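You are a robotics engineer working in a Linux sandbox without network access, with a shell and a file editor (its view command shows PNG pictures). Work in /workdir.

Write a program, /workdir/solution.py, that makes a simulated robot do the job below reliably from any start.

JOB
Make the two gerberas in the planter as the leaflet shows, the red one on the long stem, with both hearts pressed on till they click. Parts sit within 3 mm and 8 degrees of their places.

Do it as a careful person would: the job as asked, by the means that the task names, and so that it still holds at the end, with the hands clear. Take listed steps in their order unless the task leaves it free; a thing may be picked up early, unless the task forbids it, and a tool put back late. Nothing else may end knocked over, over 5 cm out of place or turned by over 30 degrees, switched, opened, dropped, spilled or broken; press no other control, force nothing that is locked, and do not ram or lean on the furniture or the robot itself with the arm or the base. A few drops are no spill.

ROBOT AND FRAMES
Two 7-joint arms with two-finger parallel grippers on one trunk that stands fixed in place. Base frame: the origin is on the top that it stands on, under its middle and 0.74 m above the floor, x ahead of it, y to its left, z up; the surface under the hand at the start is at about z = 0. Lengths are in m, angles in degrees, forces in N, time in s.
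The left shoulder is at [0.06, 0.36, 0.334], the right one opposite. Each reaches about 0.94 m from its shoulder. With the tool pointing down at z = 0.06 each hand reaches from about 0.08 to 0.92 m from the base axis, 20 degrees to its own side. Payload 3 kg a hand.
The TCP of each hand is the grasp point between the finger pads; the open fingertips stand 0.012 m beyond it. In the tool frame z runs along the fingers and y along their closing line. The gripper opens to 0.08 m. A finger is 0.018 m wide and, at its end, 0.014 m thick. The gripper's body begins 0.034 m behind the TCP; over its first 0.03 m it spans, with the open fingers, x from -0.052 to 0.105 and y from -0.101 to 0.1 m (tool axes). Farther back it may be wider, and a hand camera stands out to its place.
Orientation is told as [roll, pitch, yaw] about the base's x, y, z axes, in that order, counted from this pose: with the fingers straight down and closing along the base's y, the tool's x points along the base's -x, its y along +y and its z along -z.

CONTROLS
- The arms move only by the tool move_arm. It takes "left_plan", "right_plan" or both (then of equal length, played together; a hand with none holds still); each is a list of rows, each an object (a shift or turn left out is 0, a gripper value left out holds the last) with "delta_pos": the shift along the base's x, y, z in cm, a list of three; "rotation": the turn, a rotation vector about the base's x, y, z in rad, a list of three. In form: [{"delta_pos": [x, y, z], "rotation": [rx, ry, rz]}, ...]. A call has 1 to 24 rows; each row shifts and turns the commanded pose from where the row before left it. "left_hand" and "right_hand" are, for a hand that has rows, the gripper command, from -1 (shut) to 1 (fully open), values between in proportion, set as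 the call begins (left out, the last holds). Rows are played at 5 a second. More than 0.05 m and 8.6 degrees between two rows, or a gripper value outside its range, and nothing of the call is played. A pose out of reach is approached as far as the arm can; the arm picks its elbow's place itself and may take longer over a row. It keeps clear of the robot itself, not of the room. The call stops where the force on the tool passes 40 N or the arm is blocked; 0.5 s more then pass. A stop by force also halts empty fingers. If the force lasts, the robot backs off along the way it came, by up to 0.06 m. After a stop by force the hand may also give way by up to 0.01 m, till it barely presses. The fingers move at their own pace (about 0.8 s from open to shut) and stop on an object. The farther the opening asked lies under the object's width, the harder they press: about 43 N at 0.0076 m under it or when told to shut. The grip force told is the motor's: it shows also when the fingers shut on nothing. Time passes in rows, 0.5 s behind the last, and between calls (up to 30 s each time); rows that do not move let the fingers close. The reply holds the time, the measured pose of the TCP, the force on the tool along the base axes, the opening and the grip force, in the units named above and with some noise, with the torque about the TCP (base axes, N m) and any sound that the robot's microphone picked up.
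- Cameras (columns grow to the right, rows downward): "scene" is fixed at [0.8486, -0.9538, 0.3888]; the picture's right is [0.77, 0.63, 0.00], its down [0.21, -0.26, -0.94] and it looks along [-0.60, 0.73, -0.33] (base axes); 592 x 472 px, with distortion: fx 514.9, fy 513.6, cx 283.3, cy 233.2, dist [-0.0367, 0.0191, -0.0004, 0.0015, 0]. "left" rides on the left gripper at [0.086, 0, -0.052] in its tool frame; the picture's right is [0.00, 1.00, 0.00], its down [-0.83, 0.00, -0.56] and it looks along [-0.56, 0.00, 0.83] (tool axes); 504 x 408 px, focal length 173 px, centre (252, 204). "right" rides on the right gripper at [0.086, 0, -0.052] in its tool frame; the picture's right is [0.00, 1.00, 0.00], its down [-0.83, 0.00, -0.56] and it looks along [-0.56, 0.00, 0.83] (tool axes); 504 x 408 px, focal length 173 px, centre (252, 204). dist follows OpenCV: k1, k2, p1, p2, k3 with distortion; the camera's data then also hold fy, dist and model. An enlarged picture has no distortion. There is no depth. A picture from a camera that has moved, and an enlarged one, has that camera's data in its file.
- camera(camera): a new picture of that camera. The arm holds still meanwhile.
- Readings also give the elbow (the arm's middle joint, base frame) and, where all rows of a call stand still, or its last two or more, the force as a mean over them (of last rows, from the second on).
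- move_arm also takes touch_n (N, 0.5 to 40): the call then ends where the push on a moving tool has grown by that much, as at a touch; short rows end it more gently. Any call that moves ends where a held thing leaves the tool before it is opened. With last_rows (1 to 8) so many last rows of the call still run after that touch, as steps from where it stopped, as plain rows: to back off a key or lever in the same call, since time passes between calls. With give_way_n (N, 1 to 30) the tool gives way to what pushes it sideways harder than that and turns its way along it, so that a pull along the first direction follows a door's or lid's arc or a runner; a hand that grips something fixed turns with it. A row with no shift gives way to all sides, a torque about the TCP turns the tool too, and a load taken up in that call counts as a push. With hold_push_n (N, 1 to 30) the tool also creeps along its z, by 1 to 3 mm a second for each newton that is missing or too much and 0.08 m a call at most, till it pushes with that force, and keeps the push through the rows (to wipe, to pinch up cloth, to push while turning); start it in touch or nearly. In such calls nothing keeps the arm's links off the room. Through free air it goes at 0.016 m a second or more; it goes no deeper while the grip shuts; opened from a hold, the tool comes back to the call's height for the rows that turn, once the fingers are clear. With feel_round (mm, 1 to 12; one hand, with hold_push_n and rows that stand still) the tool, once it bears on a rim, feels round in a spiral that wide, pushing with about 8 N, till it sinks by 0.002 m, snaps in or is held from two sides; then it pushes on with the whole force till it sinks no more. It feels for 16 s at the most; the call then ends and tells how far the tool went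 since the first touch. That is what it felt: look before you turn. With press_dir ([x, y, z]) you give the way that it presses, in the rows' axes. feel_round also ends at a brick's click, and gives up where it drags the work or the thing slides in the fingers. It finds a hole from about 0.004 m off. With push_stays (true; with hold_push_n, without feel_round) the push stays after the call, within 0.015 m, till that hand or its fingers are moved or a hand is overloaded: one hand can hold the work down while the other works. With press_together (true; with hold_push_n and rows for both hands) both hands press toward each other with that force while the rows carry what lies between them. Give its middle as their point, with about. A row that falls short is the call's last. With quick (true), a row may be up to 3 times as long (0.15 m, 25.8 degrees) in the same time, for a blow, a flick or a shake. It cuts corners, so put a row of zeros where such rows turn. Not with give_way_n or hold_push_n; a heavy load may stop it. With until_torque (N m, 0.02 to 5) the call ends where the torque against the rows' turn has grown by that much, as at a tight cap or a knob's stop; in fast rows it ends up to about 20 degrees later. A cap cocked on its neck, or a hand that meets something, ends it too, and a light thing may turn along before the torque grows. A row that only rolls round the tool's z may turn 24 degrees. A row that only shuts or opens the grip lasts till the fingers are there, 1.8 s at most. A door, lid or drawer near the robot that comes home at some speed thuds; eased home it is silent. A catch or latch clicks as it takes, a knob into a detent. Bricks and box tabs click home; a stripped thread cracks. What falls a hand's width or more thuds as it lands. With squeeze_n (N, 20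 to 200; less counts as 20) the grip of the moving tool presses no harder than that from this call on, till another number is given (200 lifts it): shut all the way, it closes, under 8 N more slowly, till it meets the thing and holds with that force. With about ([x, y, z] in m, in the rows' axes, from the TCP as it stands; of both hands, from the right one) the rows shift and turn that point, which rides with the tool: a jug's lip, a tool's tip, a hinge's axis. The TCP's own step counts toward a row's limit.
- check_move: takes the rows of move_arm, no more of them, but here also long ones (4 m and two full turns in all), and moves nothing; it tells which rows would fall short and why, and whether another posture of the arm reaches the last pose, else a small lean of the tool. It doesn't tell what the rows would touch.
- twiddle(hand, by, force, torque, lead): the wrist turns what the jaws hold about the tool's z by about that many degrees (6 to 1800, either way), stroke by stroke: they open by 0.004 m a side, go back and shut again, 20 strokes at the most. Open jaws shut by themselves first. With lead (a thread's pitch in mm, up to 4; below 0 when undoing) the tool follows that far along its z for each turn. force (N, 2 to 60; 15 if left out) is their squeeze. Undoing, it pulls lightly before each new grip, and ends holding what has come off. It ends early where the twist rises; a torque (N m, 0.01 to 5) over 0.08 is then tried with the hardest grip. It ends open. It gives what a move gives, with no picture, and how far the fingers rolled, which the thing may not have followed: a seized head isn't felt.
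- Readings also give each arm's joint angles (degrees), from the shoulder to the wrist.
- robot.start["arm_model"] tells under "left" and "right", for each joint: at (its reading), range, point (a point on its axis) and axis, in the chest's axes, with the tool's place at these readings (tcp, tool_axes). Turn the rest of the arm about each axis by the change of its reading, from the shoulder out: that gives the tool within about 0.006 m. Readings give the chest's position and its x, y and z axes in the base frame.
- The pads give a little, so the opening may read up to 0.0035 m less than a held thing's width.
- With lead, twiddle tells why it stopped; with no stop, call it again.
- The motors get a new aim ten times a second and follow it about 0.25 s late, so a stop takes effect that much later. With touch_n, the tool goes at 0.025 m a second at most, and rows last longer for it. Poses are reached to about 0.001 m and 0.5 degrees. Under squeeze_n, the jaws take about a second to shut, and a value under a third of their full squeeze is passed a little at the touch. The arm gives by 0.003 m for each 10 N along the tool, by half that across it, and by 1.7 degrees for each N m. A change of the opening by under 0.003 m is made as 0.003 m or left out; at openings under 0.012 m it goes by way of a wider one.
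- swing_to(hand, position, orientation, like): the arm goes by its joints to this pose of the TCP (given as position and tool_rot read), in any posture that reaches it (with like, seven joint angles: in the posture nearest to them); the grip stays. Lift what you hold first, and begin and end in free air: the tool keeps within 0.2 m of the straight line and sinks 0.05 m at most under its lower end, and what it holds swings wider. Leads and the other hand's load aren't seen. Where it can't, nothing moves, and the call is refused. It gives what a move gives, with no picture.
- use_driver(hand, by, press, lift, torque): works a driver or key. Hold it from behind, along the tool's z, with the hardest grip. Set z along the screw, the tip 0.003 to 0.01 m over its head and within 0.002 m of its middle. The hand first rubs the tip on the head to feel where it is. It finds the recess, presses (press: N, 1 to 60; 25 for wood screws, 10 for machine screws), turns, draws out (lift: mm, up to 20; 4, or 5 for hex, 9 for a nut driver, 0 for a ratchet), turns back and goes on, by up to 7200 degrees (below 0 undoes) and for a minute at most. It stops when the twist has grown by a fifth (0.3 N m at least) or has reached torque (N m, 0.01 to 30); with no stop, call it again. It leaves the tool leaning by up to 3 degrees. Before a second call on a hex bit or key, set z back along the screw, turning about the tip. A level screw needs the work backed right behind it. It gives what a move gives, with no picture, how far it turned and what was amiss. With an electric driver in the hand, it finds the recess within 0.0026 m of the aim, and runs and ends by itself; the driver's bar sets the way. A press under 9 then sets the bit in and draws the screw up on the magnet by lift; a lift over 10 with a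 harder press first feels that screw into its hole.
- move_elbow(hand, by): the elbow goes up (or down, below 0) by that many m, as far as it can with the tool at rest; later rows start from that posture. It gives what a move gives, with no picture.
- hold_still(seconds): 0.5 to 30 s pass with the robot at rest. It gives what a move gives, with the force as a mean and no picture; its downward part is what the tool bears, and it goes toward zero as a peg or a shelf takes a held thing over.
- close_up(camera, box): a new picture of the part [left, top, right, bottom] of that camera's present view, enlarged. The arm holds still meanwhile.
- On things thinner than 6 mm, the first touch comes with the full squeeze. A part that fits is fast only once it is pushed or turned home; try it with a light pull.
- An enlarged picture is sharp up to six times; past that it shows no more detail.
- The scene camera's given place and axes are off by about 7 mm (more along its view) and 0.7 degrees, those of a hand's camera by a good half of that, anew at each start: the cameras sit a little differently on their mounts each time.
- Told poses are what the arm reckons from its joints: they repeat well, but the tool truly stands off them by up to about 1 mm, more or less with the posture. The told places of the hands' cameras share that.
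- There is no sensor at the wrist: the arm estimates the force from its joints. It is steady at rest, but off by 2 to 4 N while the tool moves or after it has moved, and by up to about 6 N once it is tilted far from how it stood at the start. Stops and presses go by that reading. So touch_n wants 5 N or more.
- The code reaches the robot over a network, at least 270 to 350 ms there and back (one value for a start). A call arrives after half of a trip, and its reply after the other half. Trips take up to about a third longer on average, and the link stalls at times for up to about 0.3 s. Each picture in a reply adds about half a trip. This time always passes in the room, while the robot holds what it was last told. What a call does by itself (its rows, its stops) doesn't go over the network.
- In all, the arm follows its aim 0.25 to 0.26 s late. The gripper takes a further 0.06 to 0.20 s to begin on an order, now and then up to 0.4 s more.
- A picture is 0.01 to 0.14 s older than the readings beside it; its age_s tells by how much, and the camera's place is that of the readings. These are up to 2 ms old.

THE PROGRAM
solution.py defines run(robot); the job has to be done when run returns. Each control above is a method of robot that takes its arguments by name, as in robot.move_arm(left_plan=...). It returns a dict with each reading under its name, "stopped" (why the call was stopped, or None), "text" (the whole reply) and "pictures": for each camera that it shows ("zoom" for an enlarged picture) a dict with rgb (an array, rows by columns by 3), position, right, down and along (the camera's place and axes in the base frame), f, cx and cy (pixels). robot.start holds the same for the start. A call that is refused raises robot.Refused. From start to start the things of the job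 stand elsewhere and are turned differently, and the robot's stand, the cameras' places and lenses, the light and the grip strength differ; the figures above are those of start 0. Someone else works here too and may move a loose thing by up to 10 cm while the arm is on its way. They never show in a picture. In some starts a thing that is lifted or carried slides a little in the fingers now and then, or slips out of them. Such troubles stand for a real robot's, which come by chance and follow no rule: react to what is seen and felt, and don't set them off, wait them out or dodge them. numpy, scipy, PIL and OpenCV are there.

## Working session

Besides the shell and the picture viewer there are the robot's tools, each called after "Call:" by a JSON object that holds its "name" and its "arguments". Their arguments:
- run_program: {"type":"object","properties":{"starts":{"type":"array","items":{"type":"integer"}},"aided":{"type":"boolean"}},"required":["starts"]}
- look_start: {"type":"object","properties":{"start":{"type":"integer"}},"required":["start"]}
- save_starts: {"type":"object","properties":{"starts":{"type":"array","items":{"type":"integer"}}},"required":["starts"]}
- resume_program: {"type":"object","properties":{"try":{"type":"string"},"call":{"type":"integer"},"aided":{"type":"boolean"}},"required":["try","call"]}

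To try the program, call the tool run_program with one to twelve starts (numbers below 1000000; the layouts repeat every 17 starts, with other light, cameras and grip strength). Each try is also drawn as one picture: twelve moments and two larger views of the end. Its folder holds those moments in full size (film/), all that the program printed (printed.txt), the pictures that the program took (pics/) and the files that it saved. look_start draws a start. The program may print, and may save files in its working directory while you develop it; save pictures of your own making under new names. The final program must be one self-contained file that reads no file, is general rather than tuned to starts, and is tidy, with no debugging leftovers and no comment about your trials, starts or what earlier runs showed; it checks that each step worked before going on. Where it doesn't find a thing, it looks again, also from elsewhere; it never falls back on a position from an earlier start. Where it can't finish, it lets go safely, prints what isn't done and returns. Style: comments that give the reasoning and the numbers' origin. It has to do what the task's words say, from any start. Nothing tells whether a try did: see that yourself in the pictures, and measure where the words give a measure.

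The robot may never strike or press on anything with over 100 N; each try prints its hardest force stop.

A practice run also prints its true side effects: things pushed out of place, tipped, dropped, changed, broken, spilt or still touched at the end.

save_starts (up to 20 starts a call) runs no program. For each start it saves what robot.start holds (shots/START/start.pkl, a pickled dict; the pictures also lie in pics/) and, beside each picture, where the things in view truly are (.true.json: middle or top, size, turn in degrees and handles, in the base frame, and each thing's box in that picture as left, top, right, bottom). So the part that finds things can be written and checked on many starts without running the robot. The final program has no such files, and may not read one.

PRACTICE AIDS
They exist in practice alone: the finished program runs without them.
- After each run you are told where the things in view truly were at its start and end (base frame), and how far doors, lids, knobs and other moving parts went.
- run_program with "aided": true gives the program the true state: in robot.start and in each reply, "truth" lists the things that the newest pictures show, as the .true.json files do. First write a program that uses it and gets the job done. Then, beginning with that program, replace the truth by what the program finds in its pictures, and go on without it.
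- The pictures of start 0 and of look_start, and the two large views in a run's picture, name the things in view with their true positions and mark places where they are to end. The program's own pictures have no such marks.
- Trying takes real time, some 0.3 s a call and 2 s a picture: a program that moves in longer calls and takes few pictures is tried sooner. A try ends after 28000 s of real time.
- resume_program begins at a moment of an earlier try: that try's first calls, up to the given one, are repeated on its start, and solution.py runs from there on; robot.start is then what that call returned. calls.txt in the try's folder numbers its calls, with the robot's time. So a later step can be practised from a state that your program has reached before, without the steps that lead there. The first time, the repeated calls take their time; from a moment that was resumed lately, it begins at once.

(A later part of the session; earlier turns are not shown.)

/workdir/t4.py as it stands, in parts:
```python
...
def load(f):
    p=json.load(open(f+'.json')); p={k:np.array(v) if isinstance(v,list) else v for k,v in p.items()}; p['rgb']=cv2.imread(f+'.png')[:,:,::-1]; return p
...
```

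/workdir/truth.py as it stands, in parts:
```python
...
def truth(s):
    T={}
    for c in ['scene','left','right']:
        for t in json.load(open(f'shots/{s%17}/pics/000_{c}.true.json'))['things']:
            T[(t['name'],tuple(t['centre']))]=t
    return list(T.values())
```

```bash
cd /workdir; ls -la . src runs; cat src/a_kin.py; cat truth.py dev_head.py
```

```text
.:
total 13976
drwxr-xr-x  7 agent agent    4096 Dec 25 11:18 .
drwxr-xr-x 22 root  root     4096 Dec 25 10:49 ..
-rw-r--r--  1 agent agent    2267 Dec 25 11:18 dev_head.py
-rw-r--r--  1 agent agent    3814 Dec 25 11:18 dev_probe.py
-rw-r--r--  1 agent agent     393 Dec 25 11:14 dump.py
-rw-r--r--  1 agent agent 2475717 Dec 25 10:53 g0.png
-rw-r--r--  1 agent agent 2530421 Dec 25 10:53 g1.png
-rw-r--r--  1 agent agent 1959507 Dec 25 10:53 g2.png
-rw-r--r--  1 agent agent     784 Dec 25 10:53 lay.py
-rw-r--r--  1 agent agent 2457635 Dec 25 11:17 m1.png
-rw-r--r--  1 agent agent 4778503 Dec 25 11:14 m2.png
-rw-r--r--  1 agent agent     703 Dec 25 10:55 mont.py
drwxr-xr-x  2 agent agent    4096 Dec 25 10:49 pics
-rw-r--r--  1 agent agent     968 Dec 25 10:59 pole.py
-rw-r--r--  1 agent agent    1043 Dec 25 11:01 rect.py
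drwxr-xr-x  9 agent agent    4096 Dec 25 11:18 runs
drwxr-xr-x 19 agent agent    4096 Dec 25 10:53 shots
-rw-r--r--  1 agent agent   12791 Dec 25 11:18 solution.py
drwxr-xr-x  2 agent agent    4096 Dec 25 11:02 src
drwxr-xr-x  3 agent agent    4096 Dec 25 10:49 start0
-rw-r--r--  1 agent agent     561 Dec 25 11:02 t1.py
-rw-r--r--  1 agent agent    2449 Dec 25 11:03 t2.py
-rw-r--r--  1 agent agent    1103 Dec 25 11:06 t3.py
-rw-r--r--  1 agent agent    1064 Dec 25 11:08 t4.py
-rw-r--r--  1 agent agent     605 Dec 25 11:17 t5.py
-rw-r--r--  1 agent agent     234 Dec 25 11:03 truth.py

runs:
total 36
drwxr-xr-x 9 agent agent 4096 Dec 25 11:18 .
drwxr-xr-x 7 agent agent 4096 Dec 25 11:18 ..
drwxr-xr-x 4 agent agent 4096 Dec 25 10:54 002_start11
drwxr-xr-x 4 agent agent 4096 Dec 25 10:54 003_start11
drwxr-xr-x 4 agent agent 4096 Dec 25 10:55 004_start11
drwxr-xr-x 4 agent agent 4096 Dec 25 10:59 005_start5
drwxr-xr-x 4 agent agent 4096 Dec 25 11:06 006_start13
drwxr-xr-x 4 agent agent 4096 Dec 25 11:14 007_start10
drwxr-xr-x 4 agent agent 4096 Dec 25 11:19 008_start5

src:
total 20
drwxr-xr-x 2 agent agent 4096 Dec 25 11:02 .
drwxr-xr-x 7 agent agent 4096 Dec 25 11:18 ..
-rw-r--r-- 1 agent agent 8977 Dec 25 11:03 a_kin.py
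import numpy as np
import cv2
from scipy.optimize import least_squares
from scipy.spatial.transform import Rotation

UP = np.array([0.0, 0.0, 1.0])
TOOL_DOWN = np.diag([-1.0, 1.0, -1.0])      # the tool's axes at roll = pitch = yaw = 0


# ---------------------------------------------------------------- geometry

def unit(v):
    v = np.asarray(v, float)
    return v / np.maximum(np.linalg.norm(v, axis=-1, keepdims=True), 1e-12)


def dot(a, b):
    return np.sum(a * b, axis=-1)


def turn(axis, angle):
    """Rotation matrices about the coordinate axis 0, 1 or 2; the angle may be an array."""
    angle = np.asarray(angle, float)
    i, j = (axis + 1) % 3, (axis + 2) % 3
    m = np.zeros(angle.shape + (3, 3))
    m[..., axis, axis] = 1
    m[..., i, i] = m[..., j, j] = np.cos(angle)
    m[..., j, i] = np.sin(angle)
    m[..., i, j] = -np.sin(angle)
    return m


def tool_axes(yaw, pitch=0.0):
    """The tool turned by yaw and leaning about its closing line; a pitch above 0 lifts the camera."""
    return turn(2, yaw) @ turn(1, pitch) @ TOOL_DOWN


def heading(angle):
    return np.array([np.cos(angle), np.sin(angle), 0.0])


# ---------------------------------------------------------------- the arms

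class Arm:
    """Kinematics and outline of one arm. Joint angles are in radians and unmirrored."""

    def __init__(self, name, start):
        model = start["arm_model"][name]
        point, axis = np.array(model["point"]), np.array(model["axis"])
        self.name = name
        self.shoulder = np.array(start["chest position"]) + point[0]
        # One arm counts its roll joints the other way round.
        mirror = np.sign(axis[0][2])
        self.sign = np.array([mirror, 1, mirror, 1, mirror, 1, mirror])
        limits = np.radians(model["range"]) * self.sign[:, None]
        self.low, self.high = limits.min(1), limits.max(1)
        self.upper = np.linalg.norm(point[2] - point[1])
        self.crank = np.linalg.norm(point[3] - point[2])
        self.fore = abs((point[4] - point[3]) @ axis[4])
        self.length = abs((np.array(model["tcp"]) - point[5]) @ axis[6])
        self.offset = np.linalg.norm(np.cross(point[6] - point[5], axis[6]))

    def frames(self, q):
        """Origin and axes of the seven links; the last is the tool's, with the TCP as origin."""
        q = np.asarray(q, float)
        steps = [(0, 0, 0), (0, 0, 0), (0, 0, self.upper), (self.crank, 0, 0),
                 (-self.crank, 0, self.fore), (0, 0, 0), (-self.offset, 0, self.length)]
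        p, r, out = self.shoulder + np.zeros(q.shape[:-1] + (3,)), np.eye(3), []
        for k, step in enumerate(steps):
            p = p + r @ np.array(step, float)
            r = r @ turn(1 if k % 2 else 2, q[..., k])
            out.append((p, r))
        return out

    def solve(self, tcp, axes, swivel):
        """Joints for tool poses (arrays broadcast), and their room to the nearest limit (below 0: none).

        The swivel turns the wrist about the tool's z, away from where it faces the shoulder;
        that fixes the arm's one spare freedom, and 0 is the elbow straight up."""
        swivel = np.asarray(swivel, float)[..., None]
        x, z = axes[..., 0], axes[..., 2]
        back = (self.shoulder - tcp) * [1, 1, 0]
        back = unit(back - UP * (dot(back, z) / np.minimum(z[..., 2], -0.1))[..., None])
        x6 = back * np.cos(swivel) + np.cross(z, back) * np.sin(swivel)
        y6 = np.cross(z, x6)
        z = z + 0 * x6
        reach = tcp - self.length * z + self.offset * x6 - self.shoulder
        d = np.linalg.norm(reach, axis=-1)
        a, b = np.hypot(self.upper, self.crank), np.hypot(self.fore, self.crank)
        bend_a, bend_b = np.arctan2(self.crank, self.upper), np.arctan2(self.crank, self.fore)
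        cos_elbow = (d * d - a * a - b * b) / (2 * a * b)
        q4 = np.arccos(np.clip(cos_elbow, -1, 1)) + bend_a + bend_b
        # The forearm lies on a cone round the line from shoulder to wrist, square to the wrist's axis.
        cone = np.arccos(np.clip((d * d + b * b - a * a) / (2 * d * b), -1, 1)) + bend_b
        u = unit(reach)
        ux, uz = dot(u, x6), dot(u, z)
        cos_wrist = np.cos(cone) / np.hypot(ux, uz)
        q6 = np.arctan2(-ux, uz) - np.arccos(np.clip(cos_wrist, -1, 1))
        z5 = z * np.cos(q6)[..., None] - x6 * np.sin(q6)[..., None]
        y4 = unit(np.cross(u, z5))
        x4 = np.cross(y4, z5)
        q5 = np.arctan2(-dot(y6, x4), dot(y6, y4))
        z3 = z5 * np.cos(q4)[..., None] - x4 * np.sin(q4)[..., None]
        q7 = np.arctan2(dot(x, y6), dot(x, x6))
        q7 = (q7 - self.low[6] + 0.2) % (2 * np.pi) + self.low[6] - 0.2
        # Of the two shoulder postures take the one that faces the wrist.
        side = np.where(dot(z3[..., :2], reach[..., :2]) < 0, -1.0, 1.0)
        q1 = np.arctan2(side * z3[..., 1], side * z3[..., 0])
        q2 = side * np.arccos(np.clip(z3[..., 2], -1, 1))
        y2 = np.stack([-np.sin(q1), np.cos(q1), 0 * q1], -1)
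        q3 = np.arctan2(-dot(y4, np.cross(y2, z3)), dot(y4, y2))
        q = np.stack(np.broadcast_arrays(q1, q2, q3, q4, q5, q6, q7), -1)
        room = np.minimum(q - self.low, self.high - q).min(-1)
        return q, np.where((abs(cos_elbow) < 1) & (abs(cos_wrist) < 1), room, -1.0)

    def balls(self, q, opening=0.05):
        """Middles and radii of balls that cover the arm, and the link that each belongs to."""
        finger = [(6, x, side * (opening / 2 + out), z, radius) for side in (-1, 1)
                  for x, out, z, radius in FINGER_BALLS]
        table = np.array(ARM_BALLS + finger)
        frames = self.frames(q)
        middles = [frames[k][0][..., None, :] + table[table[:, 0] == k, 1:4] @ np.swapaxes(frames[k][1], -1, -2)
                   for k in range(7)]
        return np.concatenate(middles, -2), table[:, 4], table[:, 0]


# (link, x, y, z, radius) in the links' axes: the castings as they show in the pictures,
# the hand as its data give it.
ARM_BALLS = (
    [(0, 0, y, z, 0.062) for y, z in ((0, -0.16), (-0.01, -0.1), (-0.04, -0.04), (-0.07, 0))]
    + [(1, 0, y, z, 0.06) for y, z in ((0.07, 0), (0.04, 0.05), (0, 0.11), (0, 0.17))]
    + [(2, x, y, z, 0.058) for x, y, z in ((0, 0, -0.09), (0.035, 0.03, -0.04), (0.082, 0.055, 0))]
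    + [(3, x, y, z, 0.058) for x, y, z in ((0, -0.055, 0), (-0.04, -0.03, 0.04), (-0.082, 0, 0.09))]
    + [(4, 0, y, z, r) for y, z, r in ((0, -0.23, 0.058), (0.035, -0.18, 0.05), (0.065, -0.13, 0.04),
                                       (0.08, -0.07, 0.042), (0.08, 0, 0.05), (0.035, 0, 0.05))]
    + [(5, x, 0, z, r) for x, z, r in ((0, 0, 0.055), (-0.088, -0.03, 0.052), (-0.088, 0.02, 0.052),
                                       (-0.088, 0.07, 0.05))]
    + [(6, 0, y, z, 0.028) for y in (-0.075, -0.04, 0, 0.04, 0.075) for z in (-0.06, -0.08)]
    + [(6, x, y, -0.044, 0.01) for x in (-0.012, 0.012) for y in (-0.091, -0.06, 0.06, 0.091)]
    + [(6, -0.032, y, z, 0.021) for y in (-0.03, 0, 0.03) for z in (-0.055, -0.08)]
    + [(6, 0.085, 0, -0.056, 0.024), (6, 0.06, 0, -0.085, 0.015), (6, 0, 0, -0.115, 0.05)])
# (x, distance outward from the pad, z, radius): a finger is 18 mm wide and thickens towards its root.
FINGER_BALLS = ((0, 0.007, 0.003, 0.009), (0, 0.009, -0.01, 0.011), (0, 0.014, -0.025, 0.015))


def to_box(points, middle, axes, half):
    """Distance from points to a box (below 0 inside)."""
    over = abs((points - middle) @ axes) - half
    return np.linalg.norm(np.maximum(over, 0), axis=-1) + np.minimum(over.max(-1), 0)


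def to_rod(points, a, b, radius):
    """Distance from points to a rod with round ends."""
    a, b = np.asarray(a, float), np.asarray(b, float)
    t = np.clip((points - a) @ (b - a) / max((b - a) @ (b - a), 1e-12), 0, 1)
    return np.linalg.norm(points - a - t[..., None] * (b - a), axis=-1) - radius


def to_drum(points, foot, radius, height):
    """Distance from points to an upright cylinder."""
    side = np.linalg.norm(points[..., :2] - foot[:2], axis=-1) - radius
    end = abs(points[..., 2] - foot[2] - height / 2) - height / 2
    return np.hypot(np.maximum(side, 0), np.maximum(end, 0)) + np.minimum(np.maximum(side, end), 0)


def to_mast(points):
    """Distance to the robot's camera mast on the base axis: foot, plate and leaning pole (measured in pictures)."""
    return np.minimum.reduce([
        to_drum(points, np.zeros(3), 0.052, 0.09),
        to_box(points, np.array([-0.018, 0, 0.1]), np.eye(3), np.array([0.098, 0.034, 0.014])),
        to_rod(points, (0, 0, 0.11), (-0.19, 0, 0.95), 0.021)])


def to_plinth(points, shoulder):
    """Distance to the fixed casting under a shoulder, which reaches 0.155 m back."""
    foot = shoulder * [1, 1, 0]
    return np.minimum.reduce([
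        to_drum(points, foot, 0.062, 0.15), to_drum(points, foot, 0.078, 0.06),
        to_box(points, foot + [-0.085, 0, 0.045], np.eye(3), np.array([0.07, 0.075, 0.045])),
        to_box(points, foot + [-0.085, 0, 0.008], np.eye(3), np.array([0.07, 0.097, 0.008]))])
import json
def truth(s):
    T={}
    for c in ['scene','left','right']:
        for t in json.load(open(f'shots/{s%17}/pics/000_{c}.true.json'))['things']:
            T[(t['name'],tuple(t['centre']))]=t
    return list(T.values())
import pickle
def project(p,P):
    d=np.asarray(P)-p['position']; z=d@p['along']
    return np.stack([d@p['right']/z*p['f']+p['cx'],d@p['down']/z*p['f']+p['cy']],-1)
def rpy(R): return np.degrees(Rotation.from_matrix(R@TOOL_DOWN).as_euler('xyz')).tolist()
def run(robot):
    st=robot.start; A={n:Arm(n,st) for n in('left','right')}; sc=st['pictures']['scene']
    T=st['truth']; N={t['name']:t for t in T}
    out=[]; S={'r':st}
    def show(tag,r,n='right'):
        S['r']=r
        extra={k:v for k,v in r.items() if k not in st and k not in('truth',) and 'allow' not in k}
        print(tag,r['clock'],r[n+'_position'],r[n+'_tool_rot'],'F',r[n+'_wrist_force'],'w',r[n+'_width'],r[n+'_grip_force'],r[n+'_joint angles'],r['stopped'],extra)
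        return r
    def pose(n='right'):
        r=S['r']; return np.array(r[n+'_position']),Rotation.from_euler('xyz',r[n+'_tool_rot'],degrees=True).as_matrix()@TOOL_DOWN
    def swing(n,p,R,sw=0):
        q,rm=A[n].solve(np.array(p),R,sw)
        return show('swing',robot.swing_to(hand=n,position=list(map(float,p)),orientation=rpy(R),like=np.degrees(q*A[n].sign).tolist()),n)
    def move(p,step=0.03,tag='move',**kw):
        d=np.array(p)-pose()[0]; n=int(min(24,max(1,np.ceil(np.linalg.norm(d)/step))))
        return show(tag,robot.move_arm(right_plan=[{'delta_pos':(d*100/n).tolist()}]*n,**kw))
    def grip(w,**kw): return show('grip',robot.move_arm(right_plan=[{}],right_hand=w/0.04-1,**kw))
    def zoom(tag,P,size):
        p,R=pose(); cam=dict(position=p+R@[0.086,0,-0.052],right=R@[0,1,0],down=R@[-0.8277,0,-0.5612],along=R@[-0.5612,0,0.8277],f=172.9,cx=252,cy=204)
        c=project(cam,P); h=max(34,size/2/((P-cam['position'])@cam['along'])*173); w=h*504/408
        c=np.clip(c,[w,h],[504-w,408-h])
        z=robot.close_up(camera='right',box=[c[0]-w,c[1]-h,c[0]+w,c[1]+h])
        out.append((tag,S['r']['right_position'],S['r']['right_tool_rot'],z['pictures']['zoom'],z['truth']))
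        pickle.dump(out,open('out.pkl','wb'))
    def scene(P,s=40):
        c=project(sc,P); z=robot.close_up(camera='scene',box=[c[0]-s,c[1]-s*.8,c[0]+s,c[1]+s*.8])
        print('   truth',[(t['name'],t['centre'],t['tilt'],t['foot_top_z']) for t in z['truth'] if np.linalg.norm(np.array(t['centre'][:2])-P[:2])<0.03])
```

View /workdir/start0/pics/000_scene.png

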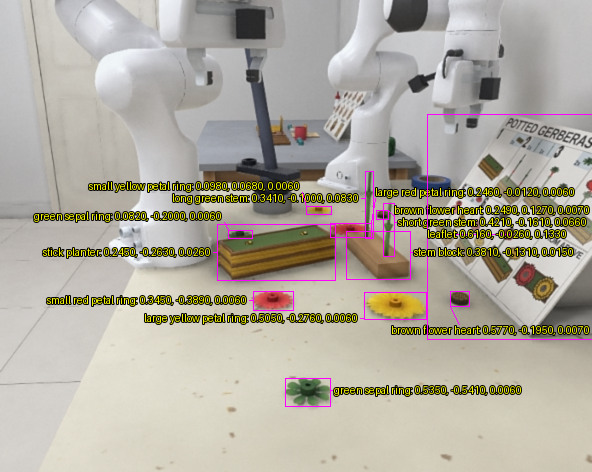

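View /workdir/start0/pics/000_left.png

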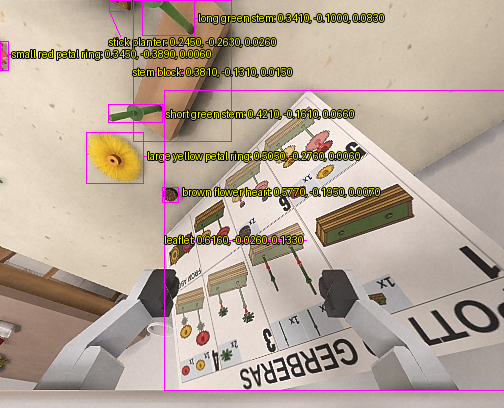

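```bash
cd /workdir; cat lay.py; cat t2.py; python3 -c "
from truth import truth
import json
for t in truth(0): print(t)
"; cat runs/008_start5/calls.txt | head -20; cat rect.py mont.py dump.py
```

```text
import json,pickle,numpy as np, cv2
ims=[]
for s in range(17):
    T={}
    for c in ['scene','left','right']:
        for t in json.load(open(f'shots/{s}/pics/000_{c}.true.json'))['things']:
            T[(t['name'],tuple(t['centre']))]=t
    st=pickle.load(open(f'shots/{s}/start.pkl','rb'))
    print('---',s,st['left_position'],st['left_tool_rot'],st['right_position'],st['right_tool_rot'],st['chest position'],st['pictures']['scene']['position'],st['pictures']['scene']['along'], st['pictures']['left']['f'])
    for k in sorted(T): print('  ',k[0],k[1],T[k]['size'],T[k]['yaw'])
    ims.append(st['pictures']['scene']['rgb'][:,:,::-1])
ims.append(ims[0]*0)
for i in range(3):
    g=np.vstack([np.hstack(ims[i*6+j*3:i*6+j*3+3]) for j in range(2)])
    cv2.imwrite(f'g{i}.png',g)
exec(open('src/a_kin.py').read())
import pickle
from truth import truth
for s in range(17):
  st=pickle.load(open(f'shots/{s}/start.pkl','rb')); T=truth(s); N={t['name']:t for t in T}
  arms={n:Arm(n,st) for n in('left','right')}
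  L=N['leaflet']; ly=np.radians(L['yaw']); LR=turn(2,ly); lc=np.array(L['centre'])*[1,1,0]
  P=N['stick planter']; pc=np.array(P['centre']); py=np.radians(P['yaw']); B=N['stem block']
  tilt=np.radians(25); BR=LR@turn(0,-tilt); front=lc-LR[:,1]*0.0965
  socks=[pc*[1,1,0]+k*0.055*heading(py) for k in(-1,1)]
  def room(p,flowers):
      d=[to_box(p,front+BR[:,2]*0.146,BR,np.array([.21,.002,.146])),0.19-(p-front)@LR[:,1],to_box(p,pc,turn(2,py),np.array(P['size'])/2),to_box(p,np.array(B['centre']),turn(2,np.radians(B['yaw'])),np.array(B['size'])/2)]
      if flowers: d+=[to_rod(p,k,k+UP*.17,.01) for k in socks]+[to_drum(p,k+UP*.1,.045,.08) for k in socks]
      return np.minimum.reduce(d)
  def best(A,tcp,flowers,pitches,lifts,opening):
      O=[a for a in arms.values() if a is not A][0]
      out=[]
      for pitch in pitches:
        yaw,sw=np.meshgrid(np.radians(np.arange(0,360,15)),np.radians(np.arange(-45,46,15)))
        R=tool_axes(yaw.ravel(),np.radians(pitch)); c=np.full(yaw.size,1.0)
        for h in lifts:
          q,rm=A.solve(tcp-R[:,:,2]*h,R,sw.ravel()); b,r,l=A.balls(q,opening)
          d=np.minimum.reduce([room(b,flowers),to_mast(b),to_plinth(b,O.shoulder),to_rod(b,O.shoulder-UP*.2,O.shoulder,.07),to_rod(b,O.shoulder,O.shoulder,.115)])-r
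          own=np.minimum(to_plinth(b,A.shoulder)-r,(np.linalg.norm(b[:,:,None]-b[:,None,l<=1],axis=-1)-r[l<=1]).min(-1)-r)
          c=np.minimum(c,np.minimum(d[:,l>=2].min(1),own[:,l>=5].min(1))); c[rm<np.radians(4)]=-1
        out.append(c.max())
      return max(out)
  print('---',s)
  for k in socks:
      print('  socket',k.round(2),[ (n,round(1000*best(A,k+UP*.12,False,[0],[0,.13],.03))) for n,A in arms.items()])
  for t in T:
      if 'ring' in t['name'] or 'heart' in t['name'] or 'green stem' in t['name']:
        stem='stem' in t['name']
        p=np.array(t['centre'])*[1,1,0]+UP*(0.13 if stem else .016)
        res=[(n,[round(1000*best(A,p,not stem,ps,[0,.06],.04)) for ps in([0],[-15,15],[-30,30])]) for n,A in arms.items()]
        if max(r[1][0] for r in res)<25 or stem and min(r[1][0] for r in res)<15 or min(r[1][0] for r in res)<10: print('  ',t['name'],t['centre'][:2],res, '***' if max(r[1][0] for r in res)<20 else '')
{'name': 'stick planter', 'centre': [0.245, -0.263, 0.026], 'size': [0.214, 0.074, 0.052], 'yaw': 68.0, 'tilt': 0, 'foot_top_z': [0.0, 0.052], 'box': [281, 38, 414, 142]}
{'name': 'long green stem', 'centre': [0.341, -0.1, 0.083], 'size': [0.017, 0.017, 0.166], 'yaw': 53.0, 'tilt': 0, 'foot_top_z': [0.0, 0.166], 'box': [405, 148, 477, 179]}
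{'name': 'green sepal ring', 'centre': [0.082, -0.2, 0.006], 'size': [0.053, 0.051, 0.011], 'yaw': 174.0, 'tilt': 0, 'foot_top_z': [0.0, 0.011]}
{'name': 'large red petal ring', 'centre': [0.246, -0.012, 0.006], 'size': [0.091, 0.087, 0.011], 'yaw': 173.0, 'tilt': 0, 'foot_top_z': [0.0, 0.011], 'box': [439, 68, 498, 124]}
{'name': 'small red petal ring', 'centre': [0.345, -0.389, 0.006], 'size': [0.065, 0.061, 0.011], 'yaw': -42.0, 'tilt': 0, 'foot_top_z': [0.0, 0.011], 'box': [256, 133, 285, 162]}
{'name': 'short green stem', 'centre': [0.421, -0.161, 0.066], 'size': [0.017, 0.017, 0.131], 'yaw': 53.0, 'tilt': 0, 'foot_top_z': [0.0, 0.131], 'box': [363, 182, 395, 209]}
{'name': 'green sepal ring', 'centre': [0.535, -0.541, 0.006], 'size': [0.053, 0.051, 0.011], 'yaw': 144.0, 'tilt': 0, 'foot_top_z': [0.0, 0.011], 'box': [204, 207, 223, 222]}
{'name': 'large yellow petal ring', 'centre': [0.505, -0.276, 0.006], 'size': [0.091, 0.087, 0.011], 'yaw': 121.0, 'tilt': 0, 'foot_top_z': [0.0, 0.011], 'box': [291, 192, 325, 220]}
{'name': 'small yellow petal ring', 'centre': [0.098, 0.068, 0.006], 'size': [0.065, 0.061, 0.011], 'yaw': 41.0, 'tilt': 0, 'foot_top_z': [0.0, 0.011]}
{'name': 'brown flower heart', 'centre': [0.249, 0.127, 0.007], 'size': [0.028, 0.028, 0.014], 'yaw': 31.0, 'tilt': 0, 'foot_top_z': [0.0, 0.015]}
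{'name': 'brown flower heart', 'centre': [0.577, -0.195, 0.007], 'size': [0.028, 0.028, 0.014], 'yaw': -92.0, 'tilt': 0, 'foot_top_z': [0.0, 0.015], 'box': [325, 222, 336, 231]}
{'name': 'leaflet', 'centre': [0.616, -0.026, 0.133], 'size': [0.42, 0.193, 0.265], 'yaw': -45.0, 'tilt': 0, 'foot_top_z': [0.0, 0.265], 'box': [307, 171, 504, 360]}
{'name': 'stem block', 'centre': [0.381, -0.131, 0.015], 'size': [0.17, 0.06, 0.03], 'yaw': -37.0, 'tilt': 0, 'foot_top_z': [0.0, 0.03], 'box': [340, 124, 431, 200]}
1 1.9 s swing_to
2 3.9 s swing_to
3 5.1 s move_arm
4 5.5 s close_up
5 6.8 s move_arm
6 7.2 s close_up
7 8.4 s move_arm
8 8.8 s close_up
9 10.3 s move_arm
10 10.7 s close_up
11 11.9 s move_arm
12 12.3 s close_up
13 14.4 s move_arm
14 14.8 s close_up
15 16.0 s move_arm
16 17.1 s move_arm
17 18.1 s move_arm
18 19.2 s move_arm
19 20.3 s move_arm
20 21.4 s move_arm
import pickle,numpy as np,cv2
def rect(p,origin,ax,ay,w,h,res):
    u,v=np.meshgrid(np.arange(w),np.arange(h))
    P=np.array(origin)+u[...,None]*res*np.array(ax)+v[...,None]*res*np.array(ay)
    d=P-p['position']; z=np.maximum(d@p['along'],1e-3); x=d@p['right']/z; y=d@p['down']/z
    k=p.get('dist',[0]*5); r2=x*x+y*y; s=1+k[0]*r2+k[1]*r2*r2
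    xd=x*s+2*k[2]*x*y+k[3]*(r2+2*x*x); yd=y*s+k[2]*(r2+2*y*y)+2*k[3]*x*y
    return cv2.remap(p['rgb'][:,:,::-1].copy(),(xd*p['f']+p['cx']).astype('f4'),(yd*p.get('fy',p['f'])+p['cy']).astype('f4'),cv2.INTER_CUBIC)
if __name__=='__main__':
  ims=[]
  for s in (6,8,9,3,2,15):
    p=pickle.load(open(f'shots/{s}/start.pkl','rb'))['pictures']['scene']
    im=rect(p,[1.2,1.0,0],[0,-1,0],[-1,0,0],500,400,0.004)
    for x in range(0,500,50): cv2.line(im,(x,0),(x,500),(255,0,255) if x==250 else (0,255,255),1)
    for y in range(0,500,50): cv2.line(im,(0,y),(500,y),(255,0,255) if y==300 else (0,255,255),1)
    ims.append(im)
  cv2.imwrite('m1.png',np.vstack([np.hstack(ims[:3]),np.hstack(ims[3:])]))
import sys,cv2,numpy as np
def mont(files,out,cols=3,scale=1.0,label=True):
    ims=[cv2.imread(f) for f in files]
    if scale!=1: ims=[cv2.resize(i,None,fx=scale,fy=scale,interpolation=cv2.INTER_AREA if scale<1 else cv2.INTER_CUBIC) for i in ims]
    h=max(i.shape[0] for i in ims);w=max(i.shape[1] for i in ims)
    rows=(len(ims)+cols-1)//cols
    G=np.zeros((rows*h,cols*w,3),np.uint8)
    for k,i in enumerate(ims):
        if label: cv2.putText(i,files[k].split('/')[-1][:-4],(3,14),0,0.5,(255,0,255),1)
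        G[k//cols*h:k//cols*h+i.shape[0],k%cols*w:k%cols*w+i.shape[1]]=i
    cv2.imwrite(out,G)
if __name__=='__main__':
    mont(sys.argv[4:],sys.argv[1],int(sys.argv[2]),float(sys.argv[3]))
import pickle,sys,cv2,numpy as np
o=pickle.load(open(sys.argv[1],'rb')); a,b=int(sys.argv[2]),int(sys.argv[3]); ims=[]
for k,e in list(enumerate(o))[a:b]:
    im=e[3]['rgb'][:,:,::-1].copy(); cv2.putText(im,f'{k} {e[0]}',(3,14),0,0.5,(255,0,255),1); ims.append(im)
while len(ims)%4: ims.append(ims[0]*0)
cv2.imwrite(sys.argv[4],np.vstack([np.hstack(ims[i:i+4]) for i in range(0,len(ims),4)]))
```

```bash
cd /workdir; cat > top.py <<'E'
import numpy as np,cv2,pickle
from truth import truth
def draw(s,S=600):
    im=np.full((620,560,3),255,np.uint8)
    def px(p): return (int(280-p[1]*400),int(500-p[0]*400))
    for y in(.36,-.36): cv2.circle(im,px((.06,y)),int(.07*400),(150,150,150),2)
    cv2.circle(im,px((0,0)),20,(0,0,0),2)
    st=pickle.load(open(f'shots/{s}/start.pkl','rb'))
    for n in('left','right'): cv2.drawMarker(im,px(st[n+'_position']),(255,0,255),cv2.MARKER_CROSS,14,2); cv2.putText(im,'%.2f'%st[n+'_position'][2],px(st[n+'_position']),0,.4,(255,0,255))
    sc=st['pictures']['scene']; cv2.arrowedLine(im,px(sc['position']),px(np.array(sc['position'])+np.array(sc['along'])*.4),(255,0,0),1)
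    for t in truth(s):
        n=t['name']; c=t['centre']
        col=(0,0,255) if 'red' in n else (0,200,230) if 'yellow' in n else (0,150,0) if 'green' in n else (20,60,100)
        if 'ring' in n or 'heart' in n or 'green stem' in n: cv2.circle(im,px(c),int(t['size'][0]*200),col,-1)
        else:
            a=np.radians(t['yaw']); u=np.array([np.cos(a),np.sin(a)]); v=np.array([-u[1],u[0]])
            P=[px(np.array(c[:2])+i*u*t['size'][0]/2+j*v*t['size'][1]/2) for i,j in((1,1),(1,-1),(-1,-1),(-1,1))]
            cv2.polylines(im,[np.array(P)],True,(0,100,0) if 'planter' in n else (90,90,90),2)
    cv2.putText(im,str(s),(10,30),0,1,(0,0,0),2)
    return im[80:580]
ims=[draw(s) for s in range(17)]; ims.append(ims[0]*0)
for k in range(2):
    cv2.imwrite(f'g{k}.png',np.vstack([np.hstack(ims[k*9+j*3:k*9+j*3+3]) for j in range(3)]))
E
python3 top.py
```

```text
(no output)
```

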